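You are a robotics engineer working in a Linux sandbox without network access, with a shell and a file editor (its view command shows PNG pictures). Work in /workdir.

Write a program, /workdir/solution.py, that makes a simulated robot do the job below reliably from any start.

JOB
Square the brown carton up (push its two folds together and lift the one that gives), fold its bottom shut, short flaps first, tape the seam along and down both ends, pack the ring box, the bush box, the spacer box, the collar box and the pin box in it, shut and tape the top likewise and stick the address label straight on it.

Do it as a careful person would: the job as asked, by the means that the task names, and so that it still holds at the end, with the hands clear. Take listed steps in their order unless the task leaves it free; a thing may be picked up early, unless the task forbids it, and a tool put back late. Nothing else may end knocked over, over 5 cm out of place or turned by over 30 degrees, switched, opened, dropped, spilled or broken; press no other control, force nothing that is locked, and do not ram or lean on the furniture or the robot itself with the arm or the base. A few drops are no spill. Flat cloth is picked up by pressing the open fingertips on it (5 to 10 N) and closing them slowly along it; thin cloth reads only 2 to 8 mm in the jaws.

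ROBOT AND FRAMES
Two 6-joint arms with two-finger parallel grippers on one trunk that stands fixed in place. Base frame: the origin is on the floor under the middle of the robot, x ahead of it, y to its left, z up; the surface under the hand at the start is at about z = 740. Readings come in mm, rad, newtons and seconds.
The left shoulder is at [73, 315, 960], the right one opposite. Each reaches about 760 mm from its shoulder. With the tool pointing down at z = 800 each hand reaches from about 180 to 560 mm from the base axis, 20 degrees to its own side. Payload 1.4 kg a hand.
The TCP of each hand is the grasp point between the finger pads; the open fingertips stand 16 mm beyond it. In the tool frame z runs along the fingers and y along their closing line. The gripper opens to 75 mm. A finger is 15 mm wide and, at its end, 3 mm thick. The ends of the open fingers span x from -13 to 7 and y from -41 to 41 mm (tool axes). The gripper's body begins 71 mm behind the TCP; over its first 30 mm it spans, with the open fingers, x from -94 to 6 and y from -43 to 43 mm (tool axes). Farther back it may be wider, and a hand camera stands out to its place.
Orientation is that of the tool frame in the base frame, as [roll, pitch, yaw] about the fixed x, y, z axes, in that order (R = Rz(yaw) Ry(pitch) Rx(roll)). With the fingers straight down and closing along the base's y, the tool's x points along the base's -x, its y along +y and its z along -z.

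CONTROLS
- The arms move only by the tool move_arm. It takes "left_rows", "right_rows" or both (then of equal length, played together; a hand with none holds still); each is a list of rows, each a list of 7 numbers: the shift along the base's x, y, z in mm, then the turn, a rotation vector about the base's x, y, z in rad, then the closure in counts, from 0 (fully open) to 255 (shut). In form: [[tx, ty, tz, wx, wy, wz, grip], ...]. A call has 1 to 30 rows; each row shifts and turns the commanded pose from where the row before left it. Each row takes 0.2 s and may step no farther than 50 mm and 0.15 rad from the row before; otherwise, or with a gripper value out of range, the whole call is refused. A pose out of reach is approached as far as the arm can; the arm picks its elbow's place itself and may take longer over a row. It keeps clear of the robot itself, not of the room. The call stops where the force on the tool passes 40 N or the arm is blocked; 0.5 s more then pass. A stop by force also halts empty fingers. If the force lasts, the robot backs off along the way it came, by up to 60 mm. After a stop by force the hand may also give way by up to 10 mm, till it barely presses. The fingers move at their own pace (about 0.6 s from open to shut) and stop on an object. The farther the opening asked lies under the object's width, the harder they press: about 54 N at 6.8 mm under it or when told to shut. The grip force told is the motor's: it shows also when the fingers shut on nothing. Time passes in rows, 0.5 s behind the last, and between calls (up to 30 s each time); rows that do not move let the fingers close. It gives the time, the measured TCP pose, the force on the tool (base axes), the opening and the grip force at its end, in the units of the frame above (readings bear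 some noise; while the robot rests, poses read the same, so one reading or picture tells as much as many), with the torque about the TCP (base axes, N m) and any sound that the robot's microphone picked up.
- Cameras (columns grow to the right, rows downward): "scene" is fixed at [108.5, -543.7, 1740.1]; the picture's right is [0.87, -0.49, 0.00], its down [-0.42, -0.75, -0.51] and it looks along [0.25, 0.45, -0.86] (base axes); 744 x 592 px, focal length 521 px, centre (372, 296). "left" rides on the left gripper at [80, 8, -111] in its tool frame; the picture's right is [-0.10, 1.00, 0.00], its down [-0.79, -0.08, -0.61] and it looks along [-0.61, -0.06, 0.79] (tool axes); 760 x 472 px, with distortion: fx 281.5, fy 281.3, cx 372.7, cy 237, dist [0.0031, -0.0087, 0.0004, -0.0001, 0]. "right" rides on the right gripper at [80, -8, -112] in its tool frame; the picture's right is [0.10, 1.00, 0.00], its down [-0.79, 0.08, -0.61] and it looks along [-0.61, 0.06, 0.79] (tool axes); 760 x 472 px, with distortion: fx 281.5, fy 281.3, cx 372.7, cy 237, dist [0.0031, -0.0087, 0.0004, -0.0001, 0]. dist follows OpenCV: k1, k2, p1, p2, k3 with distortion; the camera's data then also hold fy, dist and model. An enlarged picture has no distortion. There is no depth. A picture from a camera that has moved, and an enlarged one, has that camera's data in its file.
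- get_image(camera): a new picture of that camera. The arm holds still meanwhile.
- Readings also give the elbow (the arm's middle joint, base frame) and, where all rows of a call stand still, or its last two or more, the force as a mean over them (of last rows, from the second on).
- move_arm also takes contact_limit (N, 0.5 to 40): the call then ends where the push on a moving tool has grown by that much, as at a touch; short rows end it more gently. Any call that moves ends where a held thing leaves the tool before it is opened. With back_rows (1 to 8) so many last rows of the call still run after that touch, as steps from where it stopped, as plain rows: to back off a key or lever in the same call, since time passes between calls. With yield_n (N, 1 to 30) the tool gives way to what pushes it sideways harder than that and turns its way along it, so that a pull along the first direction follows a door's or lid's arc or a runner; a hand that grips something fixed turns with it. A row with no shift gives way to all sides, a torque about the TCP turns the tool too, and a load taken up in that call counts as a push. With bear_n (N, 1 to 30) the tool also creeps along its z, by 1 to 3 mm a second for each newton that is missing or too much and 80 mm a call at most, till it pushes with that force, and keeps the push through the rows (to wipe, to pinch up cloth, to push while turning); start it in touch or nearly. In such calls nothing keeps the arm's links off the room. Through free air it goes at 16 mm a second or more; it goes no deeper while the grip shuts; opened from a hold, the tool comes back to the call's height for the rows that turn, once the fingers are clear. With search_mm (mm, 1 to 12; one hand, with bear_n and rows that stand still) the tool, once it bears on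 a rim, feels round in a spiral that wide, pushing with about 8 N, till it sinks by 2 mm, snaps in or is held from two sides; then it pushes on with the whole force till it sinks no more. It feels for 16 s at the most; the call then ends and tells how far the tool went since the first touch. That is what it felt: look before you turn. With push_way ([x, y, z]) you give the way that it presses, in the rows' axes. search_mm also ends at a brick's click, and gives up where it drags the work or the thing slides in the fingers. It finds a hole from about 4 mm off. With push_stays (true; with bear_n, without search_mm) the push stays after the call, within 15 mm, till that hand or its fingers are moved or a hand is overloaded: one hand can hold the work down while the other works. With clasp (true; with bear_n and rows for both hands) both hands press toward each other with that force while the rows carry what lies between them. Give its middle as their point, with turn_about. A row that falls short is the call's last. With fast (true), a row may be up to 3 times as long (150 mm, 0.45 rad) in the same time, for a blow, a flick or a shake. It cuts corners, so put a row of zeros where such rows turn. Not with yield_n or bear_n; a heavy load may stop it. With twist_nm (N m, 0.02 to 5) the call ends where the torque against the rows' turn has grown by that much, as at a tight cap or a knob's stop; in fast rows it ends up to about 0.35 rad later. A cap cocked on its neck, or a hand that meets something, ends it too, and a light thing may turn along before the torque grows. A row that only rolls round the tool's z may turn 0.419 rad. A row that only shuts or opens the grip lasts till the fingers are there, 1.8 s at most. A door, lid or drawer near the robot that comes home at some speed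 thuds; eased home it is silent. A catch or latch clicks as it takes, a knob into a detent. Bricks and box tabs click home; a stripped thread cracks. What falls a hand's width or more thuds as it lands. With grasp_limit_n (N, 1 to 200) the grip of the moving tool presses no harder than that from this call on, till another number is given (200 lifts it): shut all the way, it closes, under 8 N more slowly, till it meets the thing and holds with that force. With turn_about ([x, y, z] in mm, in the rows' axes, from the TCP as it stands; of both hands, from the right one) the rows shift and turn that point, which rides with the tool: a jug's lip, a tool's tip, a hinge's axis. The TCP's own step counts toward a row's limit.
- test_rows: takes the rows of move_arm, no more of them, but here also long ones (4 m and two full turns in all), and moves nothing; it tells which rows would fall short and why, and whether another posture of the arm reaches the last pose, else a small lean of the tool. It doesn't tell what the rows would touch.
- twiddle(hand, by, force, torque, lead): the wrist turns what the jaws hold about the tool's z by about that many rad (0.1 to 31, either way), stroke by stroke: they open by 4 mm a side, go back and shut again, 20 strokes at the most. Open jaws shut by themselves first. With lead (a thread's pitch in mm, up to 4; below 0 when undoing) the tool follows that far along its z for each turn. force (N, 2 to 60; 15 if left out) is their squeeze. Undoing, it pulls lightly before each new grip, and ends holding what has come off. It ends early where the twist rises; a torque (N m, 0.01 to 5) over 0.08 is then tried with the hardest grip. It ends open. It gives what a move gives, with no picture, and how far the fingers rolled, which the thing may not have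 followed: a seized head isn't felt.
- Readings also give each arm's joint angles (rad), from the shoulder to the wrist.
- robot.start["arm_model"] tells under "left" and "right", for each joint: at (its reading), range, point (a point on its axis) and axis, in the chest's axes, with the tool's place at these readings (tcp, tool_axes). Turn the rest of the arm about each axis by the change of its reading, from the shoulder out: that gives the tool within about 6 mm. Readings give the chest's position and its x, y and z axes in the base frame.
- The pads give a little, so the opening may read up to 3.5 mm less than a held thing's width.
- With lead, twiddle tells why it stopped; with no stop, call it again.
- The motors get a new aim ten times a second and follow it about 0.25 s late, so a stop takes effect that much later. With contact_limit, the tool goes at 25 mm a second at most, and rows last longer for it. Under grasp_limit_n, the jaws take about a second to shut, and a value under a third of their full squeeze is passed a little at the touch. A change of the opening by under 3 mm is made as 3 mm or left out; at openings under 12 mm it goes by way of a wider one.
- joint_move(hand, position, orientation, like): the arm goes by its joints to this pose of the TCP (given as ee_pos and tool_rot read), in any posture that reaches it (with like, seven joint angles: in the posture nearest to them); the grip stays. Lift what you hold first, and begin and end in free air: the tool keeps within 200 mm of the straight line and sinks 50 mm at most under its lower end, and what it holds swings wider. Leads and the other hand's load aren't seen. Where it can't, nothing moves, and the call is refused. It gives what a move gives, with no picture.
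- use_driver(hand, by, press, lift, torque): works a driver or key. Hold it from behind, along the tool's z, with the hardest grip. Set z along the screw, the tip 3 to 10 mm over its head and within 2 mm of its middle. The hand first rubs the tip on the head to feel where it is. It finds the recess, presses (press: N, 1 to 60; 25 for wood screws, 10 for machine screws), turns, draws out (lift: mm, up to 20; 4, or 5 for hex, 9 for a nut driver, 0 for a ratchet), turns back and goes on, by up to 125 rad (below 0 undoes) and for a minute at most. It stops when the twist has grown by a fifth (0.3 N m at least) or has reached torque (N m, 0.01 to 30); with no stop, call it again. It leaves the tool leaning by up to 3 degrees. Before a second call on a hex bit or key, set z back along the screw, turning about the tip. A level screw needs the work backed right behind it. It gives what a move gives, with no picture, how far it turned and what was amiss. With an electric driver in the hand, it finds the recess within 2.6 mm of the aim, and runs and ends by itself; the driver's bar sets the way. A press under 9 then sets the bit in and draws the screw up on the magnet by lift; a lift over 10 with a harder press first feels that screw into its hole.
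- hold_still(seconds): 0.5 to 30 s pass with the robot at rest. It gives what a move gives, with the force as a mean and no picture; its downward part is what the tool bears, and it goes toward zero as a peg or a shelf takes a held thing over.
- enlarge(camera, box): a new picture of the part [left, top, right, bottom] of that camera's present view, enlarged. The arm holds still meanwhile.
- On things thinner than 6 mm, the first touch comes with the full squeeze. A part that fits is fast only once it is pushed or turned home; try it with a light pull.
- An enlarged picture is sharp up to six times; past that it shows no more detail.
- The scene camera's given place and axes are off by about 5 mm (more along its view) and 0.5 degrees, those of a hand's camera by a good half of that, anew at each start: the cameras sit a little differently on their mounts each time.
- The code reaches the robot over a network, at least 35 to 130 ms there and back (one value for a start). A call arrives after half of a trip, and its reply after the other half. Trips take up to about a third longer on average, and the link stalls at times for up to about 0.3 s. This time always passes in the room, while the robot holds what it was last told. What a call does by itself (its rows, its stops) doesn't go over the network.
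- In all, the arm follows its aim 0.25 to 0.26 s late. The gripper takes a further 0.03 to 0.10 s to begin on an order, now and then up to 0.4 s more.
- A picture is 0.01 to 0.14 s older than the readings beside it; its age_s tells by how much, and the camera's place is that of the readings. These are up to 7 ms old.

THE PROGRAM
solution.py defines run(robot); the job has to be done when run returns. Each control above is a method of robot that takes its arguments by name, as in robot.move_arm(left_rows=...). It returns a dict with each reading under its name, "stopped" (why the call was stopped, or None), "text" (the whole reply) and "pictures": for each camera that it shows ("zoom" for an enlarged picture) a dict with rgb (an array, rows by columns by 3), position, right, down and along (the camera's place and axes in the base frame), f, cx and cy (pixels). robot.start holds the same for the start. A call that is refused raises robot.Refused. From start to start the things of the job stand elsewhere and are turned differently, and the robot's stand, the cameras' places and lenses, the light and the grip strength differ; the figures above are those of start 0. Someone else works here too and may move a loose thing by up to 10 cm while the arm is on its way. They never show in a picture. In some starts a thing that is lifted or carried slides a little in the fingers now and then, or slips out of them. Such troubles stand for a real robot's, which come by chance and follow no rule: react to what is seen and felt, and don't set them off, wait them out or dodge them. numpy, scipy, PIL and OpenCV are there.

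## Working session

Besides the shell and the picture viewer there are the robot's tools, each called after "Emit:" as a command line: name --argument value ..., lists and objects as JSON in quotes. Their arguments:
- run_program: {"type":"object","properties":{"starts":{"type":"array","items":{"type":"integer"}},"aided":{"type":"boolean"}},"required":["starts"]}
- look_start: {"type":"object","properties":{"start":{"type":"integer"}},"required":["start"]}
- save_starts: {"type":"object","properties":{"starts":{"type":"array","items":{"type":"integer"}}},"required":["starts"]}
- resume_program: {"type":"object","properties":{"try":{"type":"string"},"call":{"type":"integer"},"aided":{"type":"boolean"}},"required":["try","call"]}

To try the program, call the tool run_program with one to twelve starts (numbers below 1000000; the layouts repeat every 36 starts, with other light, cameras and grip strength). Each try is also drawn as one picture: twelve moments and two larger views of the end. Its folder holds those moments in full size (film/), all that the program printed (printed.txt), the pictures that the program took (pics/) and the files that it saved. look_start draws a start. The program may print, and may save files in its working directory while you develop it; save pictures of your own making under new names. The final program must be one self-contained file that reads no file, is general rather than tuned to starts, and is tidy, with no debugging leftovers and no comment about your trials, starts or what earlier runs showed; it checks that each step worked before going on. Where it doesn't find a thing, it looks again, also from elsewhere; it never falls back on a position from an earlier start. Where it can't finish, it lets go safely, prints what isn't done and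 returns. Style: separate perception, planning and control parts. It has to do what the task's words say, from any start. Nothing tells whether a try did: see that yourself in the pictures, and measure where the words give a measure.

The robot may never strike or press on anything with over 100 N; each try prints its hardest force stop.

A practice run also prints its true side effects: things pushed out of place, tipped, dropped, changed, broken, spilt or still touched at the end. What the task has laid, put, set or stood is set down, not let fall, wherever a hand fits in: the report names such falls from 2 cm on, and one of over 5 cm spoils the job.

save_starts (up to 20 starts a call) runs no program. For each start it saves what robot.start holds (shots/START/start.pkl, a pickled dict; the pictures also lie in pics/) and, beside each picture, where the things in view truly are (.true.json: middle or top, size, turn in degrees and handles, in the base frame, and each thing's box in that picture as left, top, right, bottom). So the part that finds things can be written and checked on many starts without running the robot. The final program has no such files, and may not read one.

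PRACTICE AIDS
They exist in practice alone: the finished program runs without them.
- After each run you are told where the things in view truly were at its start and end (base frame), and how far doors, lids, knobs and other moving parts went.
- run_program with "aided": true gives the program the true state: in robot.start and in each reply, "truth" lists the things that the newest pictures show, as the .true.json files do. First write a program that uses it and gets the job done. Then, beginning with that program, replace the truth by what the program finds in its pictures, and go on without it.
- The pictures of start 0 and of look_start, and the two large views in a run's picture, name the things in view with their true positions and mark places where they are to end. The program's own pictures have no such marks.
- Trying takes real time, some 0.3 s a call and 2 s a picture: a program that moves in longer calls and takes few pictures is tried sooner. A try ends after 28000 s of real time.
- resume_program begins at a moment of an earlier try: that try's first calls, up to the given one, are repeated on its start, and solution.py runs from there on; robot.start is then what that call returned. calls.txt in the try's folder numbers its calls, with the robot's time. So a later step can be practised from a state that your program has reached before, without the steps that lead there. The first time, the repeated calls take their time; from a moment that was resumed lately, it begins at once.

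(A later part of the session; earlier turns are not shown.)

```bash
cd /workdir; wc -l src/*.py; cat dev/ed.py; cat dev/build.py
```

```text
   210 src/10_geom.py
   257 src/15_shapes.py
   182 src/20_views.py
   230 src/22_fitting.py
   177 src/24_things.py
   137 src/26_carton.py
    30 src/28_world.py
   143 src/30_plan.py
   283 src/32_carton_plan.py
   236 src/34_table_plan.py
   264 src/40_ctrl.py
   119 src/50_moves.py
   176 src/55_eyes.py
   477 src/60_skills.py
   383 src/70_job.py
  3304 total
def sub(f,*pairs):
    f='/workdir/'+(f if '/' in f else 'src/'+[x for x in __import__('os').listdir('/workdir/src') if x.startswith(f)][0]); s=open(f).read()
    for a,b in zip(pairs[::2],pairs[1::2]):
        assert s.count(a)==1,(f,s.count(a),a); s=s.replace(a,b)
    open(f,'w').write(s)
def cut(f,a,b,new):
    "replace from the start of a up to the start of b (None: the end)"
    f='/workdir/'+(f if '/' in f else 'src/'+[x for x in __import__('os').listdir('/workdir/src') if x.startswith(f)][0]); s=open(f).read()
    assert s.count(a)==1,(f,s.count(a),a); i=s.index(a); j=len(s) if b is None else s.index(b,i+1); open(f,'w').write(s[:i]+new+s[j:])
import sys,glob,pickle,base64
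# build.py LAST [extra.py|-] [run_start call]
last=int(sys.argv[1]); res=''
if len(sys.argv)>3:
    d=glob.glob('/workdir/runs/%s'%sys.argv[3]); assert len(d)==1,d
    log=pickle.load(open(d[0]+'/log.pkl','rb')); res=base64.b64encode(pickle.dumps((log['static'],log['states'][int(sys.argv[4])]))).decode(); print(d[0],len(res))
src=''.join(open(f).read() for f in sorted(glob.glob('/workdir/src/*.py')))
src+='\nLAST=%d\nRESUME=%r\n'%(last,res)+open('/workdir/dev/dev.py').read()
if len(sys.argv)>2 and sys.argv[2]!='-':
    for e in sys.argv[2].split(','): src+=open('/workdir/dev/%s.py'%e).read()
open('/workdir/solution.py','w').write(src); compile(src,'solution.py','exec')
```

```bash
cd /workdir; cat src/32_carton_plan.py
```

```text
# =============================================================================
# Planning: how the hands work the carton
# =============================================================================

# ----------------------------------------------------------------------------- squaring it up

def drag_pose(hand, flat, height):
    """A fingertip over the flat carton."""
    return flat @ placed((0, 70 if hand == 'left' else -200, height), rot_y(-12) @ DOWN, TIP)


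def drag_path(flat, goal, solids):
    """Frames through which the flat carton slides to its goal with most room from the solids."""
    def path_by(detour):
        via = flat.toward(goal, 0.5)
        via = Pose(via.p + (*detour[:2], 0), flat.toward(goal, detour[2]).R)
        return [a.toward(b, share) for a, b in ((flat, via), (via, goal)) for share in (0.25, 0.5, 0.75, 1)]

    def room(detour):
        return clearance(points_of([flat_solids(frame)[0] for frame in path_by(detour)], 20.0), solids)

    detours = product((0, -25, 25), (0, -25, -50), (0.5, 0.1, 0.9))
    return path_by(best_of([(math.hypot(x, y) / 20 + abs(share - 0.5), (x, y, share)) for x, y, share in detours], room, 20)[0])


def stop_pose(flat, y, z=-1.0):
    """The left fingertips on the table, as a stop for the left fold."""
    return flat @ placed((0, y, z), rot_x(-48) @ DOWN, (0, 3, 16))


def straddle_pose(flat, angle, gap, y=0.0, z=-1.0):
    """The right fingers astride the right fold, when the end walls are raised by angle."""
    lean = np.interp(angle, (8, 25, 80, 135), (25, 40, 38, 22))
    fold = vec(0, -LENGTH / 2 - WIDTH * cos(angle), 2 * CARD + WIDTH * sin(angle))
    return flat @ placed(fold + (0, y + gap * cos(lean), z), rot_x(lean) @ DOWN, (0, gap / 2, 16))


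def squaring_sweep(flat):
    return sweep(flat_solids(flat) + raised(flat, 135).solids(),
                 left=[stop_pose(flat, 106), stop_pose(flat, 160), stop_pose(flat, 210, 10)],
                 right=[straddle_pose(flat, angle, 20) for angle in (2, 30, 90, 135)])


# ----------------------------------------------------------------------------- moving it

CLASP_GAP, SQUEEZE = 64.0, 11.0


def clasp_pose(hand, spot, pitch, slant):
    """Both fingertips on an end wall, as near to spot as they fit, in the carton's frame.

    The fingers slant toward the way that pitch names; with a slant above 0 their flat side faces the wall."""
    side, along = SIDE[hand], vec(cos(pitch), 0, -sin(pitch))
    fingers = cos(slant) * vec(0, -side, 0) + sin(slant) * along
    bounds = vec(WIDTH - 18, 0, DEPTH - 16) / 2 - np.abs(along[::-1]) * (CLASP_GAP + 2) / 2
    point = np.clip(spot, -bounds, bounds) + vec(0, side * (LENGTH / 2 + 3), 0)
    return placed(point, axes(fingers, -along), (5 if slant > 0 else -8, 0, 16))


def clasp_spot(path):
    """Where to press on the end walls: for a turn, well above the middle as it will stand, so that its weight helps."""
    up = path[-1].R[2]
    return up * (15 if path[0].R[2] @ up > 0.7 else 42)


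def off_wall(hand, clasp, distance):
    return clasp.shifted(0, SIDE[hand] * distance, 0)


def clasp_line(hand, clasp, path):
    away = off_wall(hand, clasp, 28)
    return [path[0] @ away, path[-1] @ away] + [frame @ clasp for frame in path]


def best_clasp(hand, carton, path, solids):
    """The clasp that has most room all along the carton's path, and that room."""
    own, on_tool, spot = carton.at(ORIGIN).solids(), hand_points(CLASP_GAP), clasp_spot(path)
    options = []
    for pitch, slant in product(range(-180, 180, 10), (-25, -15, 20, 30, 40, 48, 58, 68)):
        clasp = clasp_pose(hand, spot, pitch, slant)
        line = clasp_line(hand, clasp, path)
        if margin(hand, line[:2]) > -5:
            options.append((abs(slant - 25) / 10 + norm((clasp.at(TIP) - spot)[::2]) / 2 - min(margin(hand, line), 20), clasp))

    def room(clasp):
        postures = [solve_arm(hand, pose) for pose in clasp_line(hand, clasp, path)]
        sent = [strained(hand, frame @ clasp, -SIDE[hand] * SQUEEZE * frame.R[:, 1], TIP) for frame in (path[0], path[-1])]
        return min([clearance(clasp.at(PALM), own), 10 + 3 * np.min([sent - LIMITS[:, 0], LIMITS[:, 1] - sent])]
                   + [min(3 * spare, room_at(hand, q, on_tool, solids)) for q, spare in postures])

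    return best_of(options, lambda clasp: 2 * room(clasp), 40) if options else (None, -math.inf)


def slide_path(carton, place):
    return [carton.pose.toward(carton.moved(place).pose, share) for share in np.linspace(0, 1, 5)]


def tumble_path(carton, place):
    """A quarter turn forward about the carton's length, high enough to clear the table should it lag behind the hands."""
    path = [carton.moved(carton.place + (place - carton.place) * angle / 90, angle).pose for angle in np.linspace(0, 90, 10)]
    heights = np.maximum.accumulate([frame.p[2] for frame in path]) + 16
    return path[:1] + [frame.shifted(0, 0, z - frame.p[2]) for frame, z in zip(path, heights)] + [path[-1].shifted(0, 0, 16), path[-1]]


def carry_sweep(carton, path, solids):
    out = sweep([solid for frame in path[::2] + path[-1:] for solid in carton.at(frame).solids()])
    for hand in SIDE:
        clasp, _ = best_clasp(hand, carton, path, solids)
        if clasp is None:
            return out._replace(spare=-200)
        out |= sweep(on_tool=hand_points(CLASP_GAP), **{hand: clasp_line(hand, clasp, path)})
    return out


# ----------------------------------------------------------------------------- its flaps

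def short_pose(hand, rim, angle, out=0.0, aside=0.0):
    """The shut fingertips on the outside of the short flap at the hand's own end."""
    side, lean = SIDE[hand], np.interp(angle, (-75, 0, 110, 170), (68, 55, 42, 10))
    radius, off = np.interp(angle, (-90, 0, 90, 120, 160), (70, 62, 54, 54, 62)), 4.5 + out
    point = (aside * ramp(angle, 0, 60), side * (LENGTH / 2 - radius * sin(angle) + off * cos(angle)), radius * cos(angle) + off * sin(angle))
    turn = rot_z(side * np.interp(angle, (-75, 0), (18, 0))) @ rot_y(-np.interp(angle, (-75, 0, 100), (0, 18, 0)))
    R = turn @ axes((0, -side * sin(lean), -cos(lean)), (0, side, 0))
    return rim @ placed(point, R, (np.interp(angle, (0, 90, 150), (-6, 3, 6)), 0, 16))


def short_entry(hand, rim, angle):
    """From where the hand comes up to that flap."""
    return short_pose(hand, rim, angle, 12).shifted(rim.R @ vec(0, SIDE[hand] * np.interp(angle, (-60, 0, 60), (32, 16, 25)), 0))


def short_exit(hand, rim):
    """The way by which it lets that flap spring back and comes off."""
    way = [short_pose(hand, rim, angle) for angle in np.linspace(175, 75, 7)]
    return way + [way[-1].shifted(rim.R @ vec(0, 80 * SIDE[hand], 50))]


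def spread_pose(hand, rim, angle, inside=0.0, radius=None):
    """The shut fingertips on the inside of that flap, which leans outward by angle."""
    side, lean, off = SIDE[hand], np.interp(angle, (0, 130), (22, 38)), 3 + inside
    radius = radius or np.interp(angle, (0, 40), (72, 64))
    point = (0, side * (LENGTH / 2 + radius * sin(angle) - off * cos(angle)), radius * cos(angle) + off * sin(angle))
    return rim @ placed(point, axes((0, -side * sin(lean), -cos(lean)), (0, side, 0)), (3, 0, 16))


def backing_pose(hand, rim, out):
    """The shut fingertips at the hinge of the hand's long flap, to back the carton."""
    side = SIDE[hand]
    turn, z = (rot_y(4), -7) if hand == 'left' else (rot_z(-35) @ rot_y(-35), CARD + 8)
    return rim @ placed((side * (WIDTH / 2 + out), 0, z), axes(turn @ vec(0, -side * sin(50), -cos(50)), (0, side, 0)), (3, 0, 16))


LONG_FLAP = {'left': 'far', 'right': 'near'}


def long_pose(hand, rim, angle, out=0.0):
    """The shut fingertips on the outside of the hand's long flap."""
    side, radius = SIDE[hand], np.interp(angle, (20, 70), (70, 62))
    off = out + (np.interp(angle, (0, 40), (13, 2)) if hand == 'left' else 3)
    lean = np.interp(angle, (0, 40), (12, 0)) if hand == 'left' else np.interp(angle, (0, 90), (25, 0))
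    point = (side * (WIDTH / 2 - radius * sin(angle) + off * cos(angle)), side * 16, CARD + radius * cos(angle) + off * sin(angle))
    return rim @ placed(point, axes(rot_y(-lean) @ vec(0, -side * sin(50), -cos(50)), (0, side, 0)), (3, 0, 16))


def long_exit(hand, rim):
    return [long_pose(hand, rim, angle) for angle in np.linspace(90, 30, 5)] + [long_pose(hand, rim, 30, 20)]


def folding_sweep(carton, first=0.0):
    rim = carton.rim
    return sweep(**{hand: [backing_pose(hand, rim, 24)] for hand in SIDE}) | sweep(carton.solids(), **{hand: [short_entry(hand, rim, first), long_pose(hand, rim, 0, 24)]
                                     + [short_pose(hand, rim, angle) for angle in (0, 60, 120, 175)]
                                     + [long_pose(hand, rim, angle) for angle in (40, 95)] for hand in SIDE})


def spreading_sweep(carton):
    rim = carton.rim
    return sweep(carton.bent(left=-130, right=-130).solids(),
                 **{hand: [spread_pose(hand, rim, 0, 35, 115)] + [spread_pose(hand, rim, angle) for angle in (0, 70, 130)]
                    for hand in SIDE})


# ----------------------------------------------------------------------------- tape and label

TAPE_GRASP = Pose(vec(52, 0, 0), rot_z(180) @ DOWN)       # the right hand in the gun's frame, to tape ...
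CARRY_GRASP = Pose(vec(10, 0, 0), DOWN)                   # ... and to lay the gun somewhere else
TAB = 57.0                                                # how far down the end walls the roller runs ...
WALL = LENGTH / 2 + 2.7 + ROLLER_RADIUS                   # ... and its u there
SEAM_AIM = ROLLER_RADIUS - 8                              # the roller's z is aimed this low, so that it never hovers
START_LEAN, END_LEAN, ROOF_AT = -15.0, 62.0, 25.0
ROLLER_PUSH, EMPTY_PROP, FULL_PROP = 6.5, 13.0, 8.0       # newtons; the empty carton has to be held down harder
ROLLER_WAY = ((-200, -25, -20), (-WALL, -TAB, START_LEAN), (-WALL, 18, START_LEAN), (0, 12, 0), (100, 12, 27),
              (142, 17, 50), (146, -14, END_LEAN), (WALL, -TAB, END_LEAN), (190, -10, 58), (200, 60, 45))


def gun_over(seam, u, z, lean):
    """The gun with its roller at (u, z) in the seam's frame and its handle leaning toward +u."""
    x, y = vec(-sin(lean), 0, -cos(lean)), vec(-cos(lean), 0, sin(lean))
    return seam @ placed((u, 0, z), np.column_stack([x, y, np.cross(x, y)]), ROLLER)


def roof_pose(seam, u, z):
    """The open left hand astride the seam."""
    return seam @ placed((ROOF_AT + u, 0, z), axes((-sin(48), 0, -cos(48)), (1, 0, 0)), (3, 0, 16))


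def taping_body(seam, u, z, lean):
    return Body('right', solve_arm('right', gun_over(seam, u, z, lean) @ TAPE_GRASP)[0], 20, gun_solids(TAPE_GRASP.inverse()))


def second_end_postures(seam):
    """The postures that the right arm is sent to while the gun runs down the left end."""
    return [strained('right', gun_over(seam, *place) @ TAPE_GRASP, -push * seam.R[:, 0], TAPE_GRASP.local(ROLLER))
            for place, push in zip((ROLLER_WAY[6], ROLLER_WAY[6], ROLLER_WAY[7], ROLLER_WAY[7]), (0, ROLLER_PUSH, ROLLER_PUSH, 0))]


def best_prop(seam, force):
    """Where the left fingertips can hold the carton down while the gun runs down the left end, and the room there.

    The robot keeps the arms apart as they are sent, so the strained postures count too."""
    on_tool = hand_points(10)
    solids = [solid for place in ROLLER_WAY[6:8] for solid in body_solids(taping_body(seam, *place))]
    sent = [solid for q in second_end_postures(seam) for solid in arm_solids('right', q, 20)]
    options = [(lean / 6 + abs(w) * force / 60, placed(seam.at(u, w, 0), rot_z(yaw) @ rot_y(-lean) @ DOWN @ rot_z(spin), TIP))
               for u, w, (yaw, spin), lean in product((20, 70), (-60, -30, 0), ((-95, -45), (-85, 45), (-60, 45), (-20, -45)), (35, 45))]

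    def room(pose):
        least = min(2.5 * margin('left', [pose, pose.shifted(0, 0, 25)]), clearance(arm_points('left', solve_arm('left', pose)[0], on_tool), solids))
        return min(least, clearance(arm_points('left', strained('left', pose, -force * UP, TIP), on_tool), sent) - 10) if least > 0 else least

    return best_of(options, room, 28)


def taping_sweep(carton, prop):
    seam = carton.seam
    out = (sweep(carton.solids(), hand_points(72), left=[roof_pose(seam, 0, z) for z in (0, 90)])
           | sweep(on_tool=body_points(taping_body(seam, *ROLLER_WAY[0])), right=[gun_over(seam, *place) @ TAPE_GRASP for place in ROLLER_WAY]))
    return out._replace(spare=min(out.spare, best_prop(seam, prop)[1])) if out.spare > 0 else out


def label_frame(carton):
    """Where the label goes: on the near flap, beside the tape."""
    return carton.seam @ Pose(vec(0, 42, 0), rot_z(180))


Pinch = namedtuple('Pinch', 'pitch skew')
PINCH_AT = -44.0
PEEL_WAY = ((-62, 8), (-90, 30), (-108, 70), (-108, 110))


def pinch_pose(label, x, z, pinch):
    """The left fingertips, one above the other, at the label's free end."""
    return label @ placed((x, 0, z), rot_y(pinch.pitch) @ rot_z(pinch.skew) @ axes((1, 0, 0), (0, 1, 0)), TIP)


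def peeling_line(label, pinch):
    around = pinch_pose(label, PINCH_AT, -1, pinch)
    return [pinch_pose(label, PINCH_AT - 38, 2, pinch), around] + [pinch_pose(label, x, z, pinch) for x, z in PEEL_WAY]


def best_pinch(label, solids):
    """How the left hand can best take the label from its feeder."""
    on_tool = hand_points(26)
    options = [(skew / 10 + (pitch - 20) / 3, Pinch(pitch, skew)) for skew, pitch in product((0, 15, 28, 38, 45), (20, 26, 32, 38))]

    def room(pinch):
        postures = [solve_arm('left', pose) for pose in peeling_line(label, pinch)]
        return min(min(2.5 * spare, room_at('left', q, on_tool, solids)) for q, spare in postures)

    return best_of(options, room, 22)[0]


def dab_pose(label, x, z):
    """The right fingertips over the label."""
    return label @ placed((x, 0, z), rot_z(-22) @ axes((-sin(35), 0, -cos(35)), (1, 0, 0)), TIP)


def labelling_sweep(carton):
    label = label_frame(carton)
    return sweep(left=[pinch_pose(label, x, z, Pinch(28, 20)) for x, z in ((PINCH_AT, 70), (PINCH_AT, 8), (-100, 25))],
                 right=[dab_pose(label, x, z) for x, z in ((70, 50), (42, 0), (-38, 0))])
```

```bash
cd /workdir; cat src/60_skills.py
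```

```text
# =============================================================================
# Control: the hands' skills
# =============================================================================

class Skill:
    def __init__(self, mover):
        self.mover, self.rig, self.world = mover, mover.rig, mover.world


class Porter(Skill):
    """Picks up and sets down the boxes and the tape gun."""

    def hover(self, grasp, pose):
        self.rig.jaws(**{grasp.hand: grasp.gap})
        self.mover.travel(**{grasp.hand: (pose @ grasp.hold).backed(HOVER)})

    def holds(self, grasp):
        return abs(self.rig[grasp.hand].opening - grasp.width + 1.5) < 5

    def pick(self, grasp, pose, solids, weight, middle):
        """Lift the thing at pose, which is made of the solids and has its weight at middle."""
        hand, tool, arm = grasp.hand, pose @ grasp.hold, self.rig[grasp.hand]
        self.mover.travel(**{hand: tool.backed(HOVER)})
        self.mover.move(80, **{hand: tool.backed(solids[0].corners[:, 2].max() - tool.p[2] + 23)})
        self.rig.settle(hand)
        self.mover.move(50, **{hand: tool})
        blocked = norm(arm.pose.p - tool.p) > 11
        if not blocked:
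            self.rig.settle(hand, within=2.5, tries=1)
            self.rig.jaws(3, **{hand: 0})
        if blocked or not self.holds(grasp):
            self.rig.jaws(2, **{hand: grasp.gap})
            self.mover.move(80, **{hand: tool.backed(HOVER)})
            raise Trouble('the hand met something' if blocked else 'the grasp missed')
        arm.carried, arm.load = seen_from(tool, solids), (weight, tool.local(middle))
        self.mover.move(80, **{hand: [tool.shifted(0, 0, 20), tool.shifted(0, 0, 30).backed(30)]})

    def draw(self, touch, pose, goal):
        """Press the fingertips on the box at pose and draw it over the table to the goal."""
        hand, start, end = touch.hand, pose @ touch.hold, goal @ touch.hold
        self.mover.move(80, **{hand: start.backed(18)})
        self.rig.settle(hand)
        self.mover.move(40, **{hand: start.backed(4)})
        self.mover.move(30, push={hand: pressing(-7 * UP)}, rest=1, **{hand: start})
        self.mover.move(60, push={hand: pressing(3 * unit(end.p - start.p) - 7 * UP)}, **{hand: end})
        self.mover.move(60, **{hand: [end.shifted(0, 0, 10), end.backed(HOVER)]})

    def lower(self, hand, tool, leeway=math.inf):
        """Ease what the hand holds onto its support. False if it comes to rest too high; it is then borne again."""
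        arm, load = self.rig[hand], self.rig[hand].load
        self.rig.settle(hand)
        self.mover.move(45, **{hand: tool.shifted(0, 0, -1)})
        arm.load = None
        self.mover.move(**{hand: tool})
        if arm.pose.p[2] > tool.p[2] + leeway:
            arm.load = load
        return not arm.load

    def release(self, hand, gap):
        self.rig[hand].carried, self.rig[hand].load = [], None
        self.rig.jaws(2, **{hand: gap})

    def put(self, grasp, pose, leeway=math.inf):
        """Set the thing down on the table at pose. False if something lies there."""
        hand, tool = grasp.hand, pose @ grasp.hold
        self.mover.travel(**{hand: tool.shifted(0, 0, 50)})
        self.mover.move(80, **{hand: tool.shifted(0, 0, 14)})
        if not self.lower(hand, tool, leeway):
            self.mover.move(80, **{hand: tool.shifted(0, 0, 60)})
            return False
        self.release(hand, grasp.width + 12)
        self.mover.move(90, **{hand: tool.backed(HOVER)})
        return True

    def pack(self, grasp, way, nudges):
        """Take the box along its way into the carton, nudged aside if it catches, and leave it there; the hand ends above."""
        hand, line = grasp.hand, [frame @ grasp.hold for frame in way]
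        self.mover.travel(**{hand: line[0]})
        self.mover.move(**{hand: line[1:3]})
        self.rig.settle(hand)
        for nudge in nudges:
            over, down = (pose.shifted(nudge) for pose in line[4:])
            self.mover.move(80, **{hand: [line[3], over]})
            seated = self.lower(hand, down, 12)
            if not self.holds(grasp):
                break
            if seated:
                self.release(hand, grasp.width + 7)
                return self.mover.move(80, **{hand: [over, line[3], line[2]]})
            self.mover.move(80, **{hand: over})
        self.mover.move(80, **{hand: [over] + line[3::-1]})
        raise Trouble('the box does not go into its place')


class Squarer(Skill):
    """Opens the flat carton: the left fingertips stop one fold while the right ones lift the other."""

    STOP, PLAY, OVERBENT = LENGTH / 2 + 1, 14.0, 138.0

    def __init__(self, mover):
        super().__init__(mover)
        self.flat, self.gap = flat_frame(self.world.carton), 16.0

    def hover(self):
        self.rig.jaws(left=0, right=0)
        self.mover.travel(**{hand: drag_pose(hand, self.flat, 50) for hand in SIDE})

    def drag(self, path):
        push = {hand: pressing(-5 * UP) for hand in SIDE}
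        self.hover()
        self.mover.move(50, **{hand: drag_pose(hand, self.flat, 14) for hand in SIDE})
        self.mover.move(40, push=push, rest=1, **{hand: drag_pose(hand, self.flat, 9) for hand in SIDE})
        routes = {hand: [drag_pose(hand, frame, 9) for frame in path] for hand in SIDE}
        self.mover.move(80, push={hand: pressing(2.2 * unit(route[-1].p - route[-3].p) - 5 * UP) for hand, route in routes.items()}, **routes)
        self.flat, self.world.carton = path[-1], raised(path[-1], FLAT)
        self.mover.move(60, **{hand: drag_pose(hand, self.flat, 50) for hand in SIDE})

    def straddle(self, angle, y=0.0, z=-1.0):
        return straddle_pose(self.flat, angle, self.gap, y, z)

    def squeeze(self, angles, force, lift, speed=40, rest=0, stop=STOP, y=0.0):
        """Push the folds together while the right one goes through the angles."""
        push = {'left': pressing(self.flat.R @ vec(0, -force, -2.5 - max(lift, 0))), 'right': pressing(self.flat.R @ vec(0, force, lift))}
        self.mover.move(speed, push=push, rest=rest, left=stop_pose(self.flat, stop), right=[self.straddle(angle, y) for angle in angles])

    def take_hold(self, angle):
        """Set the left fingertips down short of their fold, and push the carton up to them by the other fold."""
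        self.gap, off = (16.0, -7) if angle < 30 else (30.0, -3)
        stop = self.STOP + self.PLAY
        self.rig.jaws(left=0, right=self.gap)
        self.mover.travel(left=stop_pose(self.flat, stop, 30), right=self.straddle(angle, off, 5).backed(30))
        self.mover.move(50, left=stop_pose(self.flat, stop, 4), right=self.straddle(angle, off, 6))
        self.rig.settle(*SIDE)
        self.squeeze([angle], 0, -2, 30, 1, stop, off)
        self.squeeze([angle], 0, -1.5, 35, 0, stop, self.PLAY + (14 if angle < 30 else 0))
        felt = self.flat.local(self.rig['left'].pose.at(0, 3, 16))[1]
        self.flat = self.flat.shifted(self.flat.R[:, 1] * (felt - self.STOP))

    def crack(self, angle):
        """Push the folds together and lift the one that gives."""
        self.squeeze([angle], 8, -2, 30, 2)
        self.squeeze([max(angle, 9)], 12, 1)
        for force in (17, 23):
            self.squeeze([max(angle, 10)], force, force / 12, rest=2)
        self.squeeze([max(angle, 12)], 7, 0.6, rest=1)
        self.squeeze(np.linspace(max(angle, 20), 40, 3), 5.5, 0, 60)

    def overbend(self, angle, seconds):
        """Fold the carton past square and hold it there, so that it springs back to square."""
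        self.gap = 26.0
        self.rig['right'].grip = closure(self.gap)
        if angle < 85:
            self.squeeze(np.linspace(angle + 5, 90, 7), 5, -1, 70)
        self.squeeze(np.linspace(95, 108, 3), 4.5, -3, 50)
        angles = np.linspace(110, self.OVERBENT, 8)
        self.mover.move(40, push={'right': pressing(self.flat.R @ vec(0, 2, -7))}, right=[self.straddle(angle) for angle in angles],
                        left=[stop_pose(self.flat, 98 + 78 * math.tan(rad(angle - 90)), 3) for angle in angles])
        self.rig.call('hold_still', seconds=max(0.5, seconds))
        self.mover.move(60, left=stop_pose(self.flat, 210, 30), right=[self.straddle(angle, -2, 2) for angle in np.linspace(130, 100, 5)])
        self.mover.move(60, right=[self.straddle(90, -10, 20), self.straddle(85, -40, 45)])

    def open(self, angle, seconds):
        self.take_hold(angle)
        if angle < 30:
            self.crack(angle)
        self.world.carton = raised(self.flat, 90)
        self.overbend(max(angle, 40), seconds)


class Folder(Skill):
    """Bends the upper flaps with shut fingertips."""

    def __init__(self, mover):
        super().__init__(mover)
        self.rim, self.angles = self.world.carton.rim, self.world.carton.upper

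    def flap_push(self, hand, kind, force, first):
        """A push square to a flap that grows to force as the flap turns from its first angle."""
        way, hinge = {short_pose: (vec(0, 1, 0), vec(0, LENGTH / 2, 0)), spread_pose: (vec(0, -1, 0), vec(0, LENGTH / 2, 0)),
                      long_pose: (vec(1, 0, 0), vec(WIDTH / 2, 0, 0))}[kind]
        way, hinge = SIDE[hand] * way, SIDE[hand] * hinge
        turns, shares = ((0, 18, 90), (0, 0.5, 1)) if kind is long_pose else ((0, 60), (0, 1))

        def push(pose):
            tip = self.rim.local(pose.at(TIP)) - hinge
            angle = wrap(deg(math.atan2(-tip @ way, tip[2])) - 50) + 50
            return wrench(pose, -force * np.interp(angle - first, turns, shares) * self.rim.R @ (cos(angle) * way + sin(angle) * UP), TIP)

        return push

    def turn(self, kind, force, spans, rest=0, first=0.0, **options):
        """Take the hands' flaps of one kind through their spans of angles."""
        self.mover.move(70, push={hand: self.flap_push(hand, kind, force, first) for hand in spans}, rest=rest,
                        **{hand: [kind(hand, self.rim, angle, **options.get(hand, {})) for angle in np.linspace(*span, 10)]
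                           for hand, span in spans.items()})

    def bent(self, **angles):
        self.world.carton = self.world.carton.bent(**angles)

    def reach_shorts(self, hands):
        self.rig.jaws(**dict.fromkeys(hands, 0))
        self.mover.travel(**{hand: short_entry(hand, self.rim, self.angles[hand]) for hand in hands})
        self.mover.move(60, **{hand: short_pose(hand, self.rim, self.angles[hand], 7) for hand in hands})
        self.rig.settle(*hands)

    def crease_shorts(self, hands):
        """Fold short flaps far into the empty carton, so that they stay down."""
        self.reach_shorts(hands)
        self.turn(short_pose, 5, {hand: (self.angles[hand], 175) for hand in hands})
        self.bent(**dict.fromkeys(hands, 100))
        self.mover.move(80, **{hand: short_exit(hand, self.rim) for hand in hands})

    def shut_long(self, hand):
        """Press the hand's long flap shut and keep it so."""
        start = min(40, self.angles[LONG_FLAP[hand]])
        self.mover.travel(**{hand: long_pose(hand, self.rim, start, 20)})
        self.rig.settle(hand)
        self.turn(long_pose, 8, {hand: (start, 95)}, rest=2, first=start - 2)
        self.bent(**{LONG_FLAP[hand]: 90})

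    def crease_longs(self):
        """Press the long flaps shut in turn, so that they stay half shut. One hand backs the carton while the other pushes."""
        self.rig.jaws(left=0, right=0)
        for hand, other in OTHER.items():
            flap = LONG_FLAP[hand]
            if self.angles[flap] < HALF_SHUT:
                self.mover.travel(**{hand: long_pose(hand, self.rim, self.angles[flap], 20), other: backing_pose(other, self.rim, 26)})
                self.rig.settle(other)
                self.mover.move(40, **{other: backing_pose(other, self.rim, 3)})
                self.shut_long(hand)
                self.bent(**{flap: 48})
                self.mover.move(80, **{hand: long_exit(hand, self.rim), other: backing_pose(other, self.rim, 26)})

    def spread(self, hands):
        """Bend short flaps outward, out of the way of the packing."""
        starts = {hand: -self.angles[hand] for hand in hands}
        self.rig.jaws(**dict.fromkeys(hands, 0))
        self.mover.travel(**{hand: spread_pose(hand, self.rim, angle, 35, 115) for hand, angle in starts.items()})
        self.mover.move(60, **{hand: spread_pose(hand, self.rim, angle, 30, 72) for hand, angle in starts.items()})
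        self.rig.settle(*hands)
        self.turn(spread_pose, 3.5, {hand: (angle, 130) for hand, angle in starts.items()})
        self.bent(**dict.fromkeys(hands, -66))
        self.mover.move(80, **{hand: [spread_pose(hand, self.rim, angle) for angle in np.linspace(130, 50, 6)]
                               + [spread_pose(hand, self.rim, 45, 10, 100)] for hand in hands})

    def shut_over_goods(self):
        """Fold the right short flap to stay, and hold the left one down until a long flap lies over it."""
        spans = {hand: (self.angles[hand], 97) for hand in SIDE}
        self.reach_shorts(SIDE)
        self.turn(short_pose, 3, spans, first=min(self.angles[hand] for hand in SIDE) - 5, left={'aside': 32})
        self.turn(short_pose, 5, {'right': (97, 175)})
        self.bent(left=97, right=100)
        self.mover.move(80, right=short_exit('right', self.rim))
        self.shut_long('right')
        held = self.rig['left'].aim
        self.mover.move(80, left=[held.shifted(self.rim.R @ vec(0, y, z)) for y, z in ((15, 14), (110, 45))])
        self.shut_long('left')
        self.bent(near=48, far=48)
        self.mover.move(80, **{hand: long_exit(hand, self.rim) for hand in SIDE})


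Prop = namedtuple('Prop', 'pose down back')     # the left hand's pose, its press from above and its share of the roller's push


class Taper(Skill):
    """Runs the tape gun up the right end, along the seam and down the left end, while the left hand holds the carton.

    The tape is heard to rip as it comes off the roll, and to snap where the strip ends."""

    def __init__(self, eyes, prop_force, aside):
        super().__init__(eyes.mover)
        self.eyes, self.seam, self.prop_force = eyes, self.world.carton.seam, prop_force
        self.grasp, self.prop = TAPE_GRASP.shifted(0, 0, aside), None

    @property
    def roller(self):
        return self.seam.local((self.rig['right'].pose @ self.grasp.inverse()).at(ROLLER))

    def hand(self, u, z, lean):
        return gun_over(self.seam, u, z, lean) @ self.grasp

    def roll(self, *places, push=(0, 0), speed=35, rest=0):
        """Move the roller through places (u, z, lean), pushing along u and z."""
        routes = {'right': [self.hand(*place) for place in places]}
        pushes = {'right': pressing(self.seam.R @ vec(push[0], 0, push[1]), self.grasp.local(ROLLER))}
        if self.prop:
            routes['left'], pushes['left'] = self.prop.pose, pressing(self.seam.R @ vec(-self.prop.back * push[0], 0, -self.prop.down))
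        self.mover.move(speed, push=pushes, rest=rest, **routes)

    def step_aside(self, distance, place):
        """Move the roller across the seam, to a place off the card."""
        self.grasp = self.grasp.shifted(0, 0, distance)
        self.roll(place, speed=60)
        self.rig.settle('right')

    def anchor(self, axis, expected):
        """Shift the seam's frame to where the roller feels the carton."""
        self.seam = self.seam.shifted(self.seam.R[:, axis] * (self.roller[axis] - expected))

    def press_on(self, place, way, force=ROLLER_PUSH):
        """Press the roller on by degrees, so that it finds the carton gently."""
        for share in (0.35, 0.65, 1.0):
            self.roll(place, push=share * force * vec(*way), rest=1)
            if way[0] and share < 1:
                self.anchor(0, place[0])

    def let_go(self, *line):
        self.prop = None
        self.mover.move(70, left=line)

    def give_up(self, let_go):
        """Take the gun off, then the left hand."""
        self.roll((-200, 35, START_LEAN), speed=60)
        let_go()
        raise Trouble('the tape does not take')

    def first_end(self):
        carton = self.world.carton
        clasp, _ = best_clasp('left', carton, [carton.pose], self.world.solids('carton'))
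        away, close, on = (carton.pose @ off_wall('left', clasp, distance) for distance in (28, 7, 0))
        self.rig.jaws(left=CLASP_GAP)
        self.mover.travel(right=self.hand(*ROLLER_WAY[0]), left=away)
        self.eyes.check_gun_hold()
        self.mover.move(70, right=self.hand(-155, -TAB, START_LEAN), left=close)
        self.rig.settle(*SIDE)
        self.prop = Prop(on, 0, 0.9)
        for shift in (-8, 16, -8):
            self.press_on((-WALL, -TAB, START_LEAN), (1, 0), 1.1 * ROLLER_PUSH)
            self.rig.listen()
            self.roll((-WALL + 3, -8, START_LEAN), push=(1.1 * ROLLER_PUSH, 0))
            self.anchor(0, -WALL)
            self.roll((-WALL - 3, -8, START_LEAN))
            if 'rip' in self.rig.listen().split('snap')[-1]:
                return self.let_go(away)
            self.roll((-WALL - 12, -12, START_LEAN), speed=60)
            self.step_aside(shift, (-WALL - 12, -TAB, START_LEAN))
        self.give_up(lambda: self.let_go(away))

    def hold_flaps(self):
        self.rig.jaws(left=72)
        self.mover.travel(left=roof_pose(self.seam, 10, 95))
        self.mover.move(80, left=roof_pose(self.seam, 0, 68))
        self.rig.settle('left')
        for z, force, gap in ((27, 5, 72), (6, 9, 60), (1, 12, 36)):
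            self.rig['left'].grip = closure(gap)
            self.mover.move(50, push={'left': pressing(-force * UP)}, rest=1, left=roof_pose(self.seam, 0, z))
        self.prop = Prop(self.rig['left'].aim, 12, 0)

    def let_flaps_go(self):
        self.let_go(roof_pose(self.seam, 0, 40), roof_pose(self.seam, 10, 95))

    def set_flaps(self):
        """Hold the long flaps shut for a while, so that they spring back less."""
        self.hold_flaps()
        self.rig.call('hold_still', seconds=4.0)
        self.let_flaps_go()

    def round_corner(self):
        over = (-100, 20, START_LEAN)
        self.world.carton = self.world.carton.bent(**SHUT_FLAPS)
        self.roll((-WALL, 18, START_LEAN), over, speed=50)
        self.rig.settle('right')
        for shift in (-6, 12, -6):
            self.press_on((-101, SEAM_AIM, -12), (0, -1))
            if 'rip' in self.rig.heard:
                break
            self.roll(over, speed=60)
            self.step_aside(shift, over)
        self.roll((-40, SEAM_AIM, -10), push=(0.5, -ROLLER_PUSH))
        heard = self.rig.listen()
        if 'snap' in heard or 'rip' not in heard:
            self.give_up(self.let_flaps_go)

    def along_seam(self):
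        self.let_go(roof_pose(self.seam, 6, 12), roof_pose(self.seam, 40, 45))
        self.rig['left'].grip = closure(10)
        self.mover.stand_aside('left')
        self.roll((0, SEAM_AIM, 0), (60, SEAM_AIM, 15), (100, SEAM_AIM, 27), push=(0.5, -ROLLER_PUSH), speed=45)
        if abs(self.roller[2] - ROLLER_RADIUS) < 12:
            self.anchor(2, ROLLER_RADIUS)

    def second_end(self):
        self.roll((104, 17, 28), (120, 17, 34), (142, 17, 50), (146, -14, END_LEAN), speed=45)
        self.rig.settle('right')
        pose, _ = best_prop(self.seam, self.prop_force)
        self.mover.travel(left=pose.shifted(0, 0, 25))
        allowed = (force for force in self.prop_force * vec(1, 0.75, 0.5)
                   if self.rig.allows(left=[strained('left', pose.shifted(0, 0, -12), -force * UP, TIP)] * 4,
                                      right=second_end_postures(self.seam.shifted(-10 * self.seam.R[:, 0]))))
        self.prop = Prop(pose, next(allowed, 3), 0.3)
        self.roll((138, -14, END_LEAN), rest=1)
        self.press_on((WALL, -14, END_LEAN), (-1, 0))
        self.roll((WALL, -TAB, END_LEAN), push=(-ROLLER_PUSH, 0))
        heard = self.rig.listen()
        self.roll((WALL + 6, -TAB, END_LEAN))
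        self.let_go(pose.shifted(0, 0, 30))
        self.mover.stand_aside('left')
        self.roll(*ROLLER_WAY[-2:], speed=80)
        if 'snap' in heard:
            raise Trouble('the tape snapped on the way')

    def tape(self):
        """The world keeps the long flaps as half shut until the tape has been seen to hold them."""
        loose = self.world.carton
        try:
            self.first_end()
            self.hold_flaps()
            self.round_corner()
            self.along_seam()
            self.second_end()
        finally:
            self.world.carton = loose


class Labeller(Skill):
    """Takes the label with the left hand and presses it on with the right one."""

    def __init__(self, mover):
        super().__init__(mover)
        self.pinch = best_pinch(self.world.label, self.world.solids('feeder'))
        self.target = label_frame(self.world.carton)

    def left(self, x, z, pitch=28):
        return pinch_pose(self.target, x, z, self.pinch._replace(pitch=pitch))

    def peel(self):
        line = peeling_line(self.world.label, self.pinch)
        self.rig.jaws(left=26)
        self.mover.travel(left=line[0])
        self.rig.settle('left')
        self.mover.move(40, left=line[1])
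        self.rig.settle('left')
        self.rig.jaws(3, left=0)
        self.mover.move(50, left=line[2:])
        level = pinch_pose(ORIGIN, PINCH_AT, 0, self.pinch._replace(pitch=0))
        self.rig['left'].carried = seen_from(level, [block(ORIGIN, (-57, -38, -25), (50, 38, 5))])

    def bring(self):
        self.rig.jaws(right=0)
        self.mover.travel(left=self.left(PINCH_AT, 85, 20), right=dab_pose(self.target, 120, 70))
        self.rig.settle('left')

    def dab(self, x, force=6):
        self.mover.move(50, right=dab_pose(self.target, x, 14))
        self.rig.settle('right')
        self.mover.move(30, push={'right': pressing(-force * UP)}, rest=2, right=dab_pose(self.target, x, 0))

    def lift_dab(self, x, z=14):
        self.mover.move(40, right=dab_pose(self.target, x, z))

    def press_down(self):
        self.rig.jaws(right=0)
        self.mover.travel(right=dab_pose(self.target, 40, 50))
        for x in (40, 0, -40):
            self.dab(x)
            self.lift_dab(x, 20)
        self.lift_dab(-40, 50)

    def stick(self):
        self.mover.move(40, left=self.left(PINCH_AT, 45, 20))
        self.rig.settle('left', within=1.0)
        self.mover.move(30, left=[self.left(PINCH_AT, 15, 20), self.left(PINCH_AT, 8)])
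        self.rig.settle('left')
        self.lift_dab(55, 40)
        self.dab(42, 5)
        self.lift_dab(42)
        self.dab(5)
        self.rig['left'].carried = []
        self.rig.jaws(2, left=9)
        self.mover.move(30, left=[self.left(-57, 10), self.left(-72, 12), self.left(-100, 20)])
        self.mover.move(left=self.left(-130, 75))
        self.lift_dab(5)
        self.lift_dab(-38, 25)
        self.dab(-38)
        self.lift_dab(-38, 50)
```

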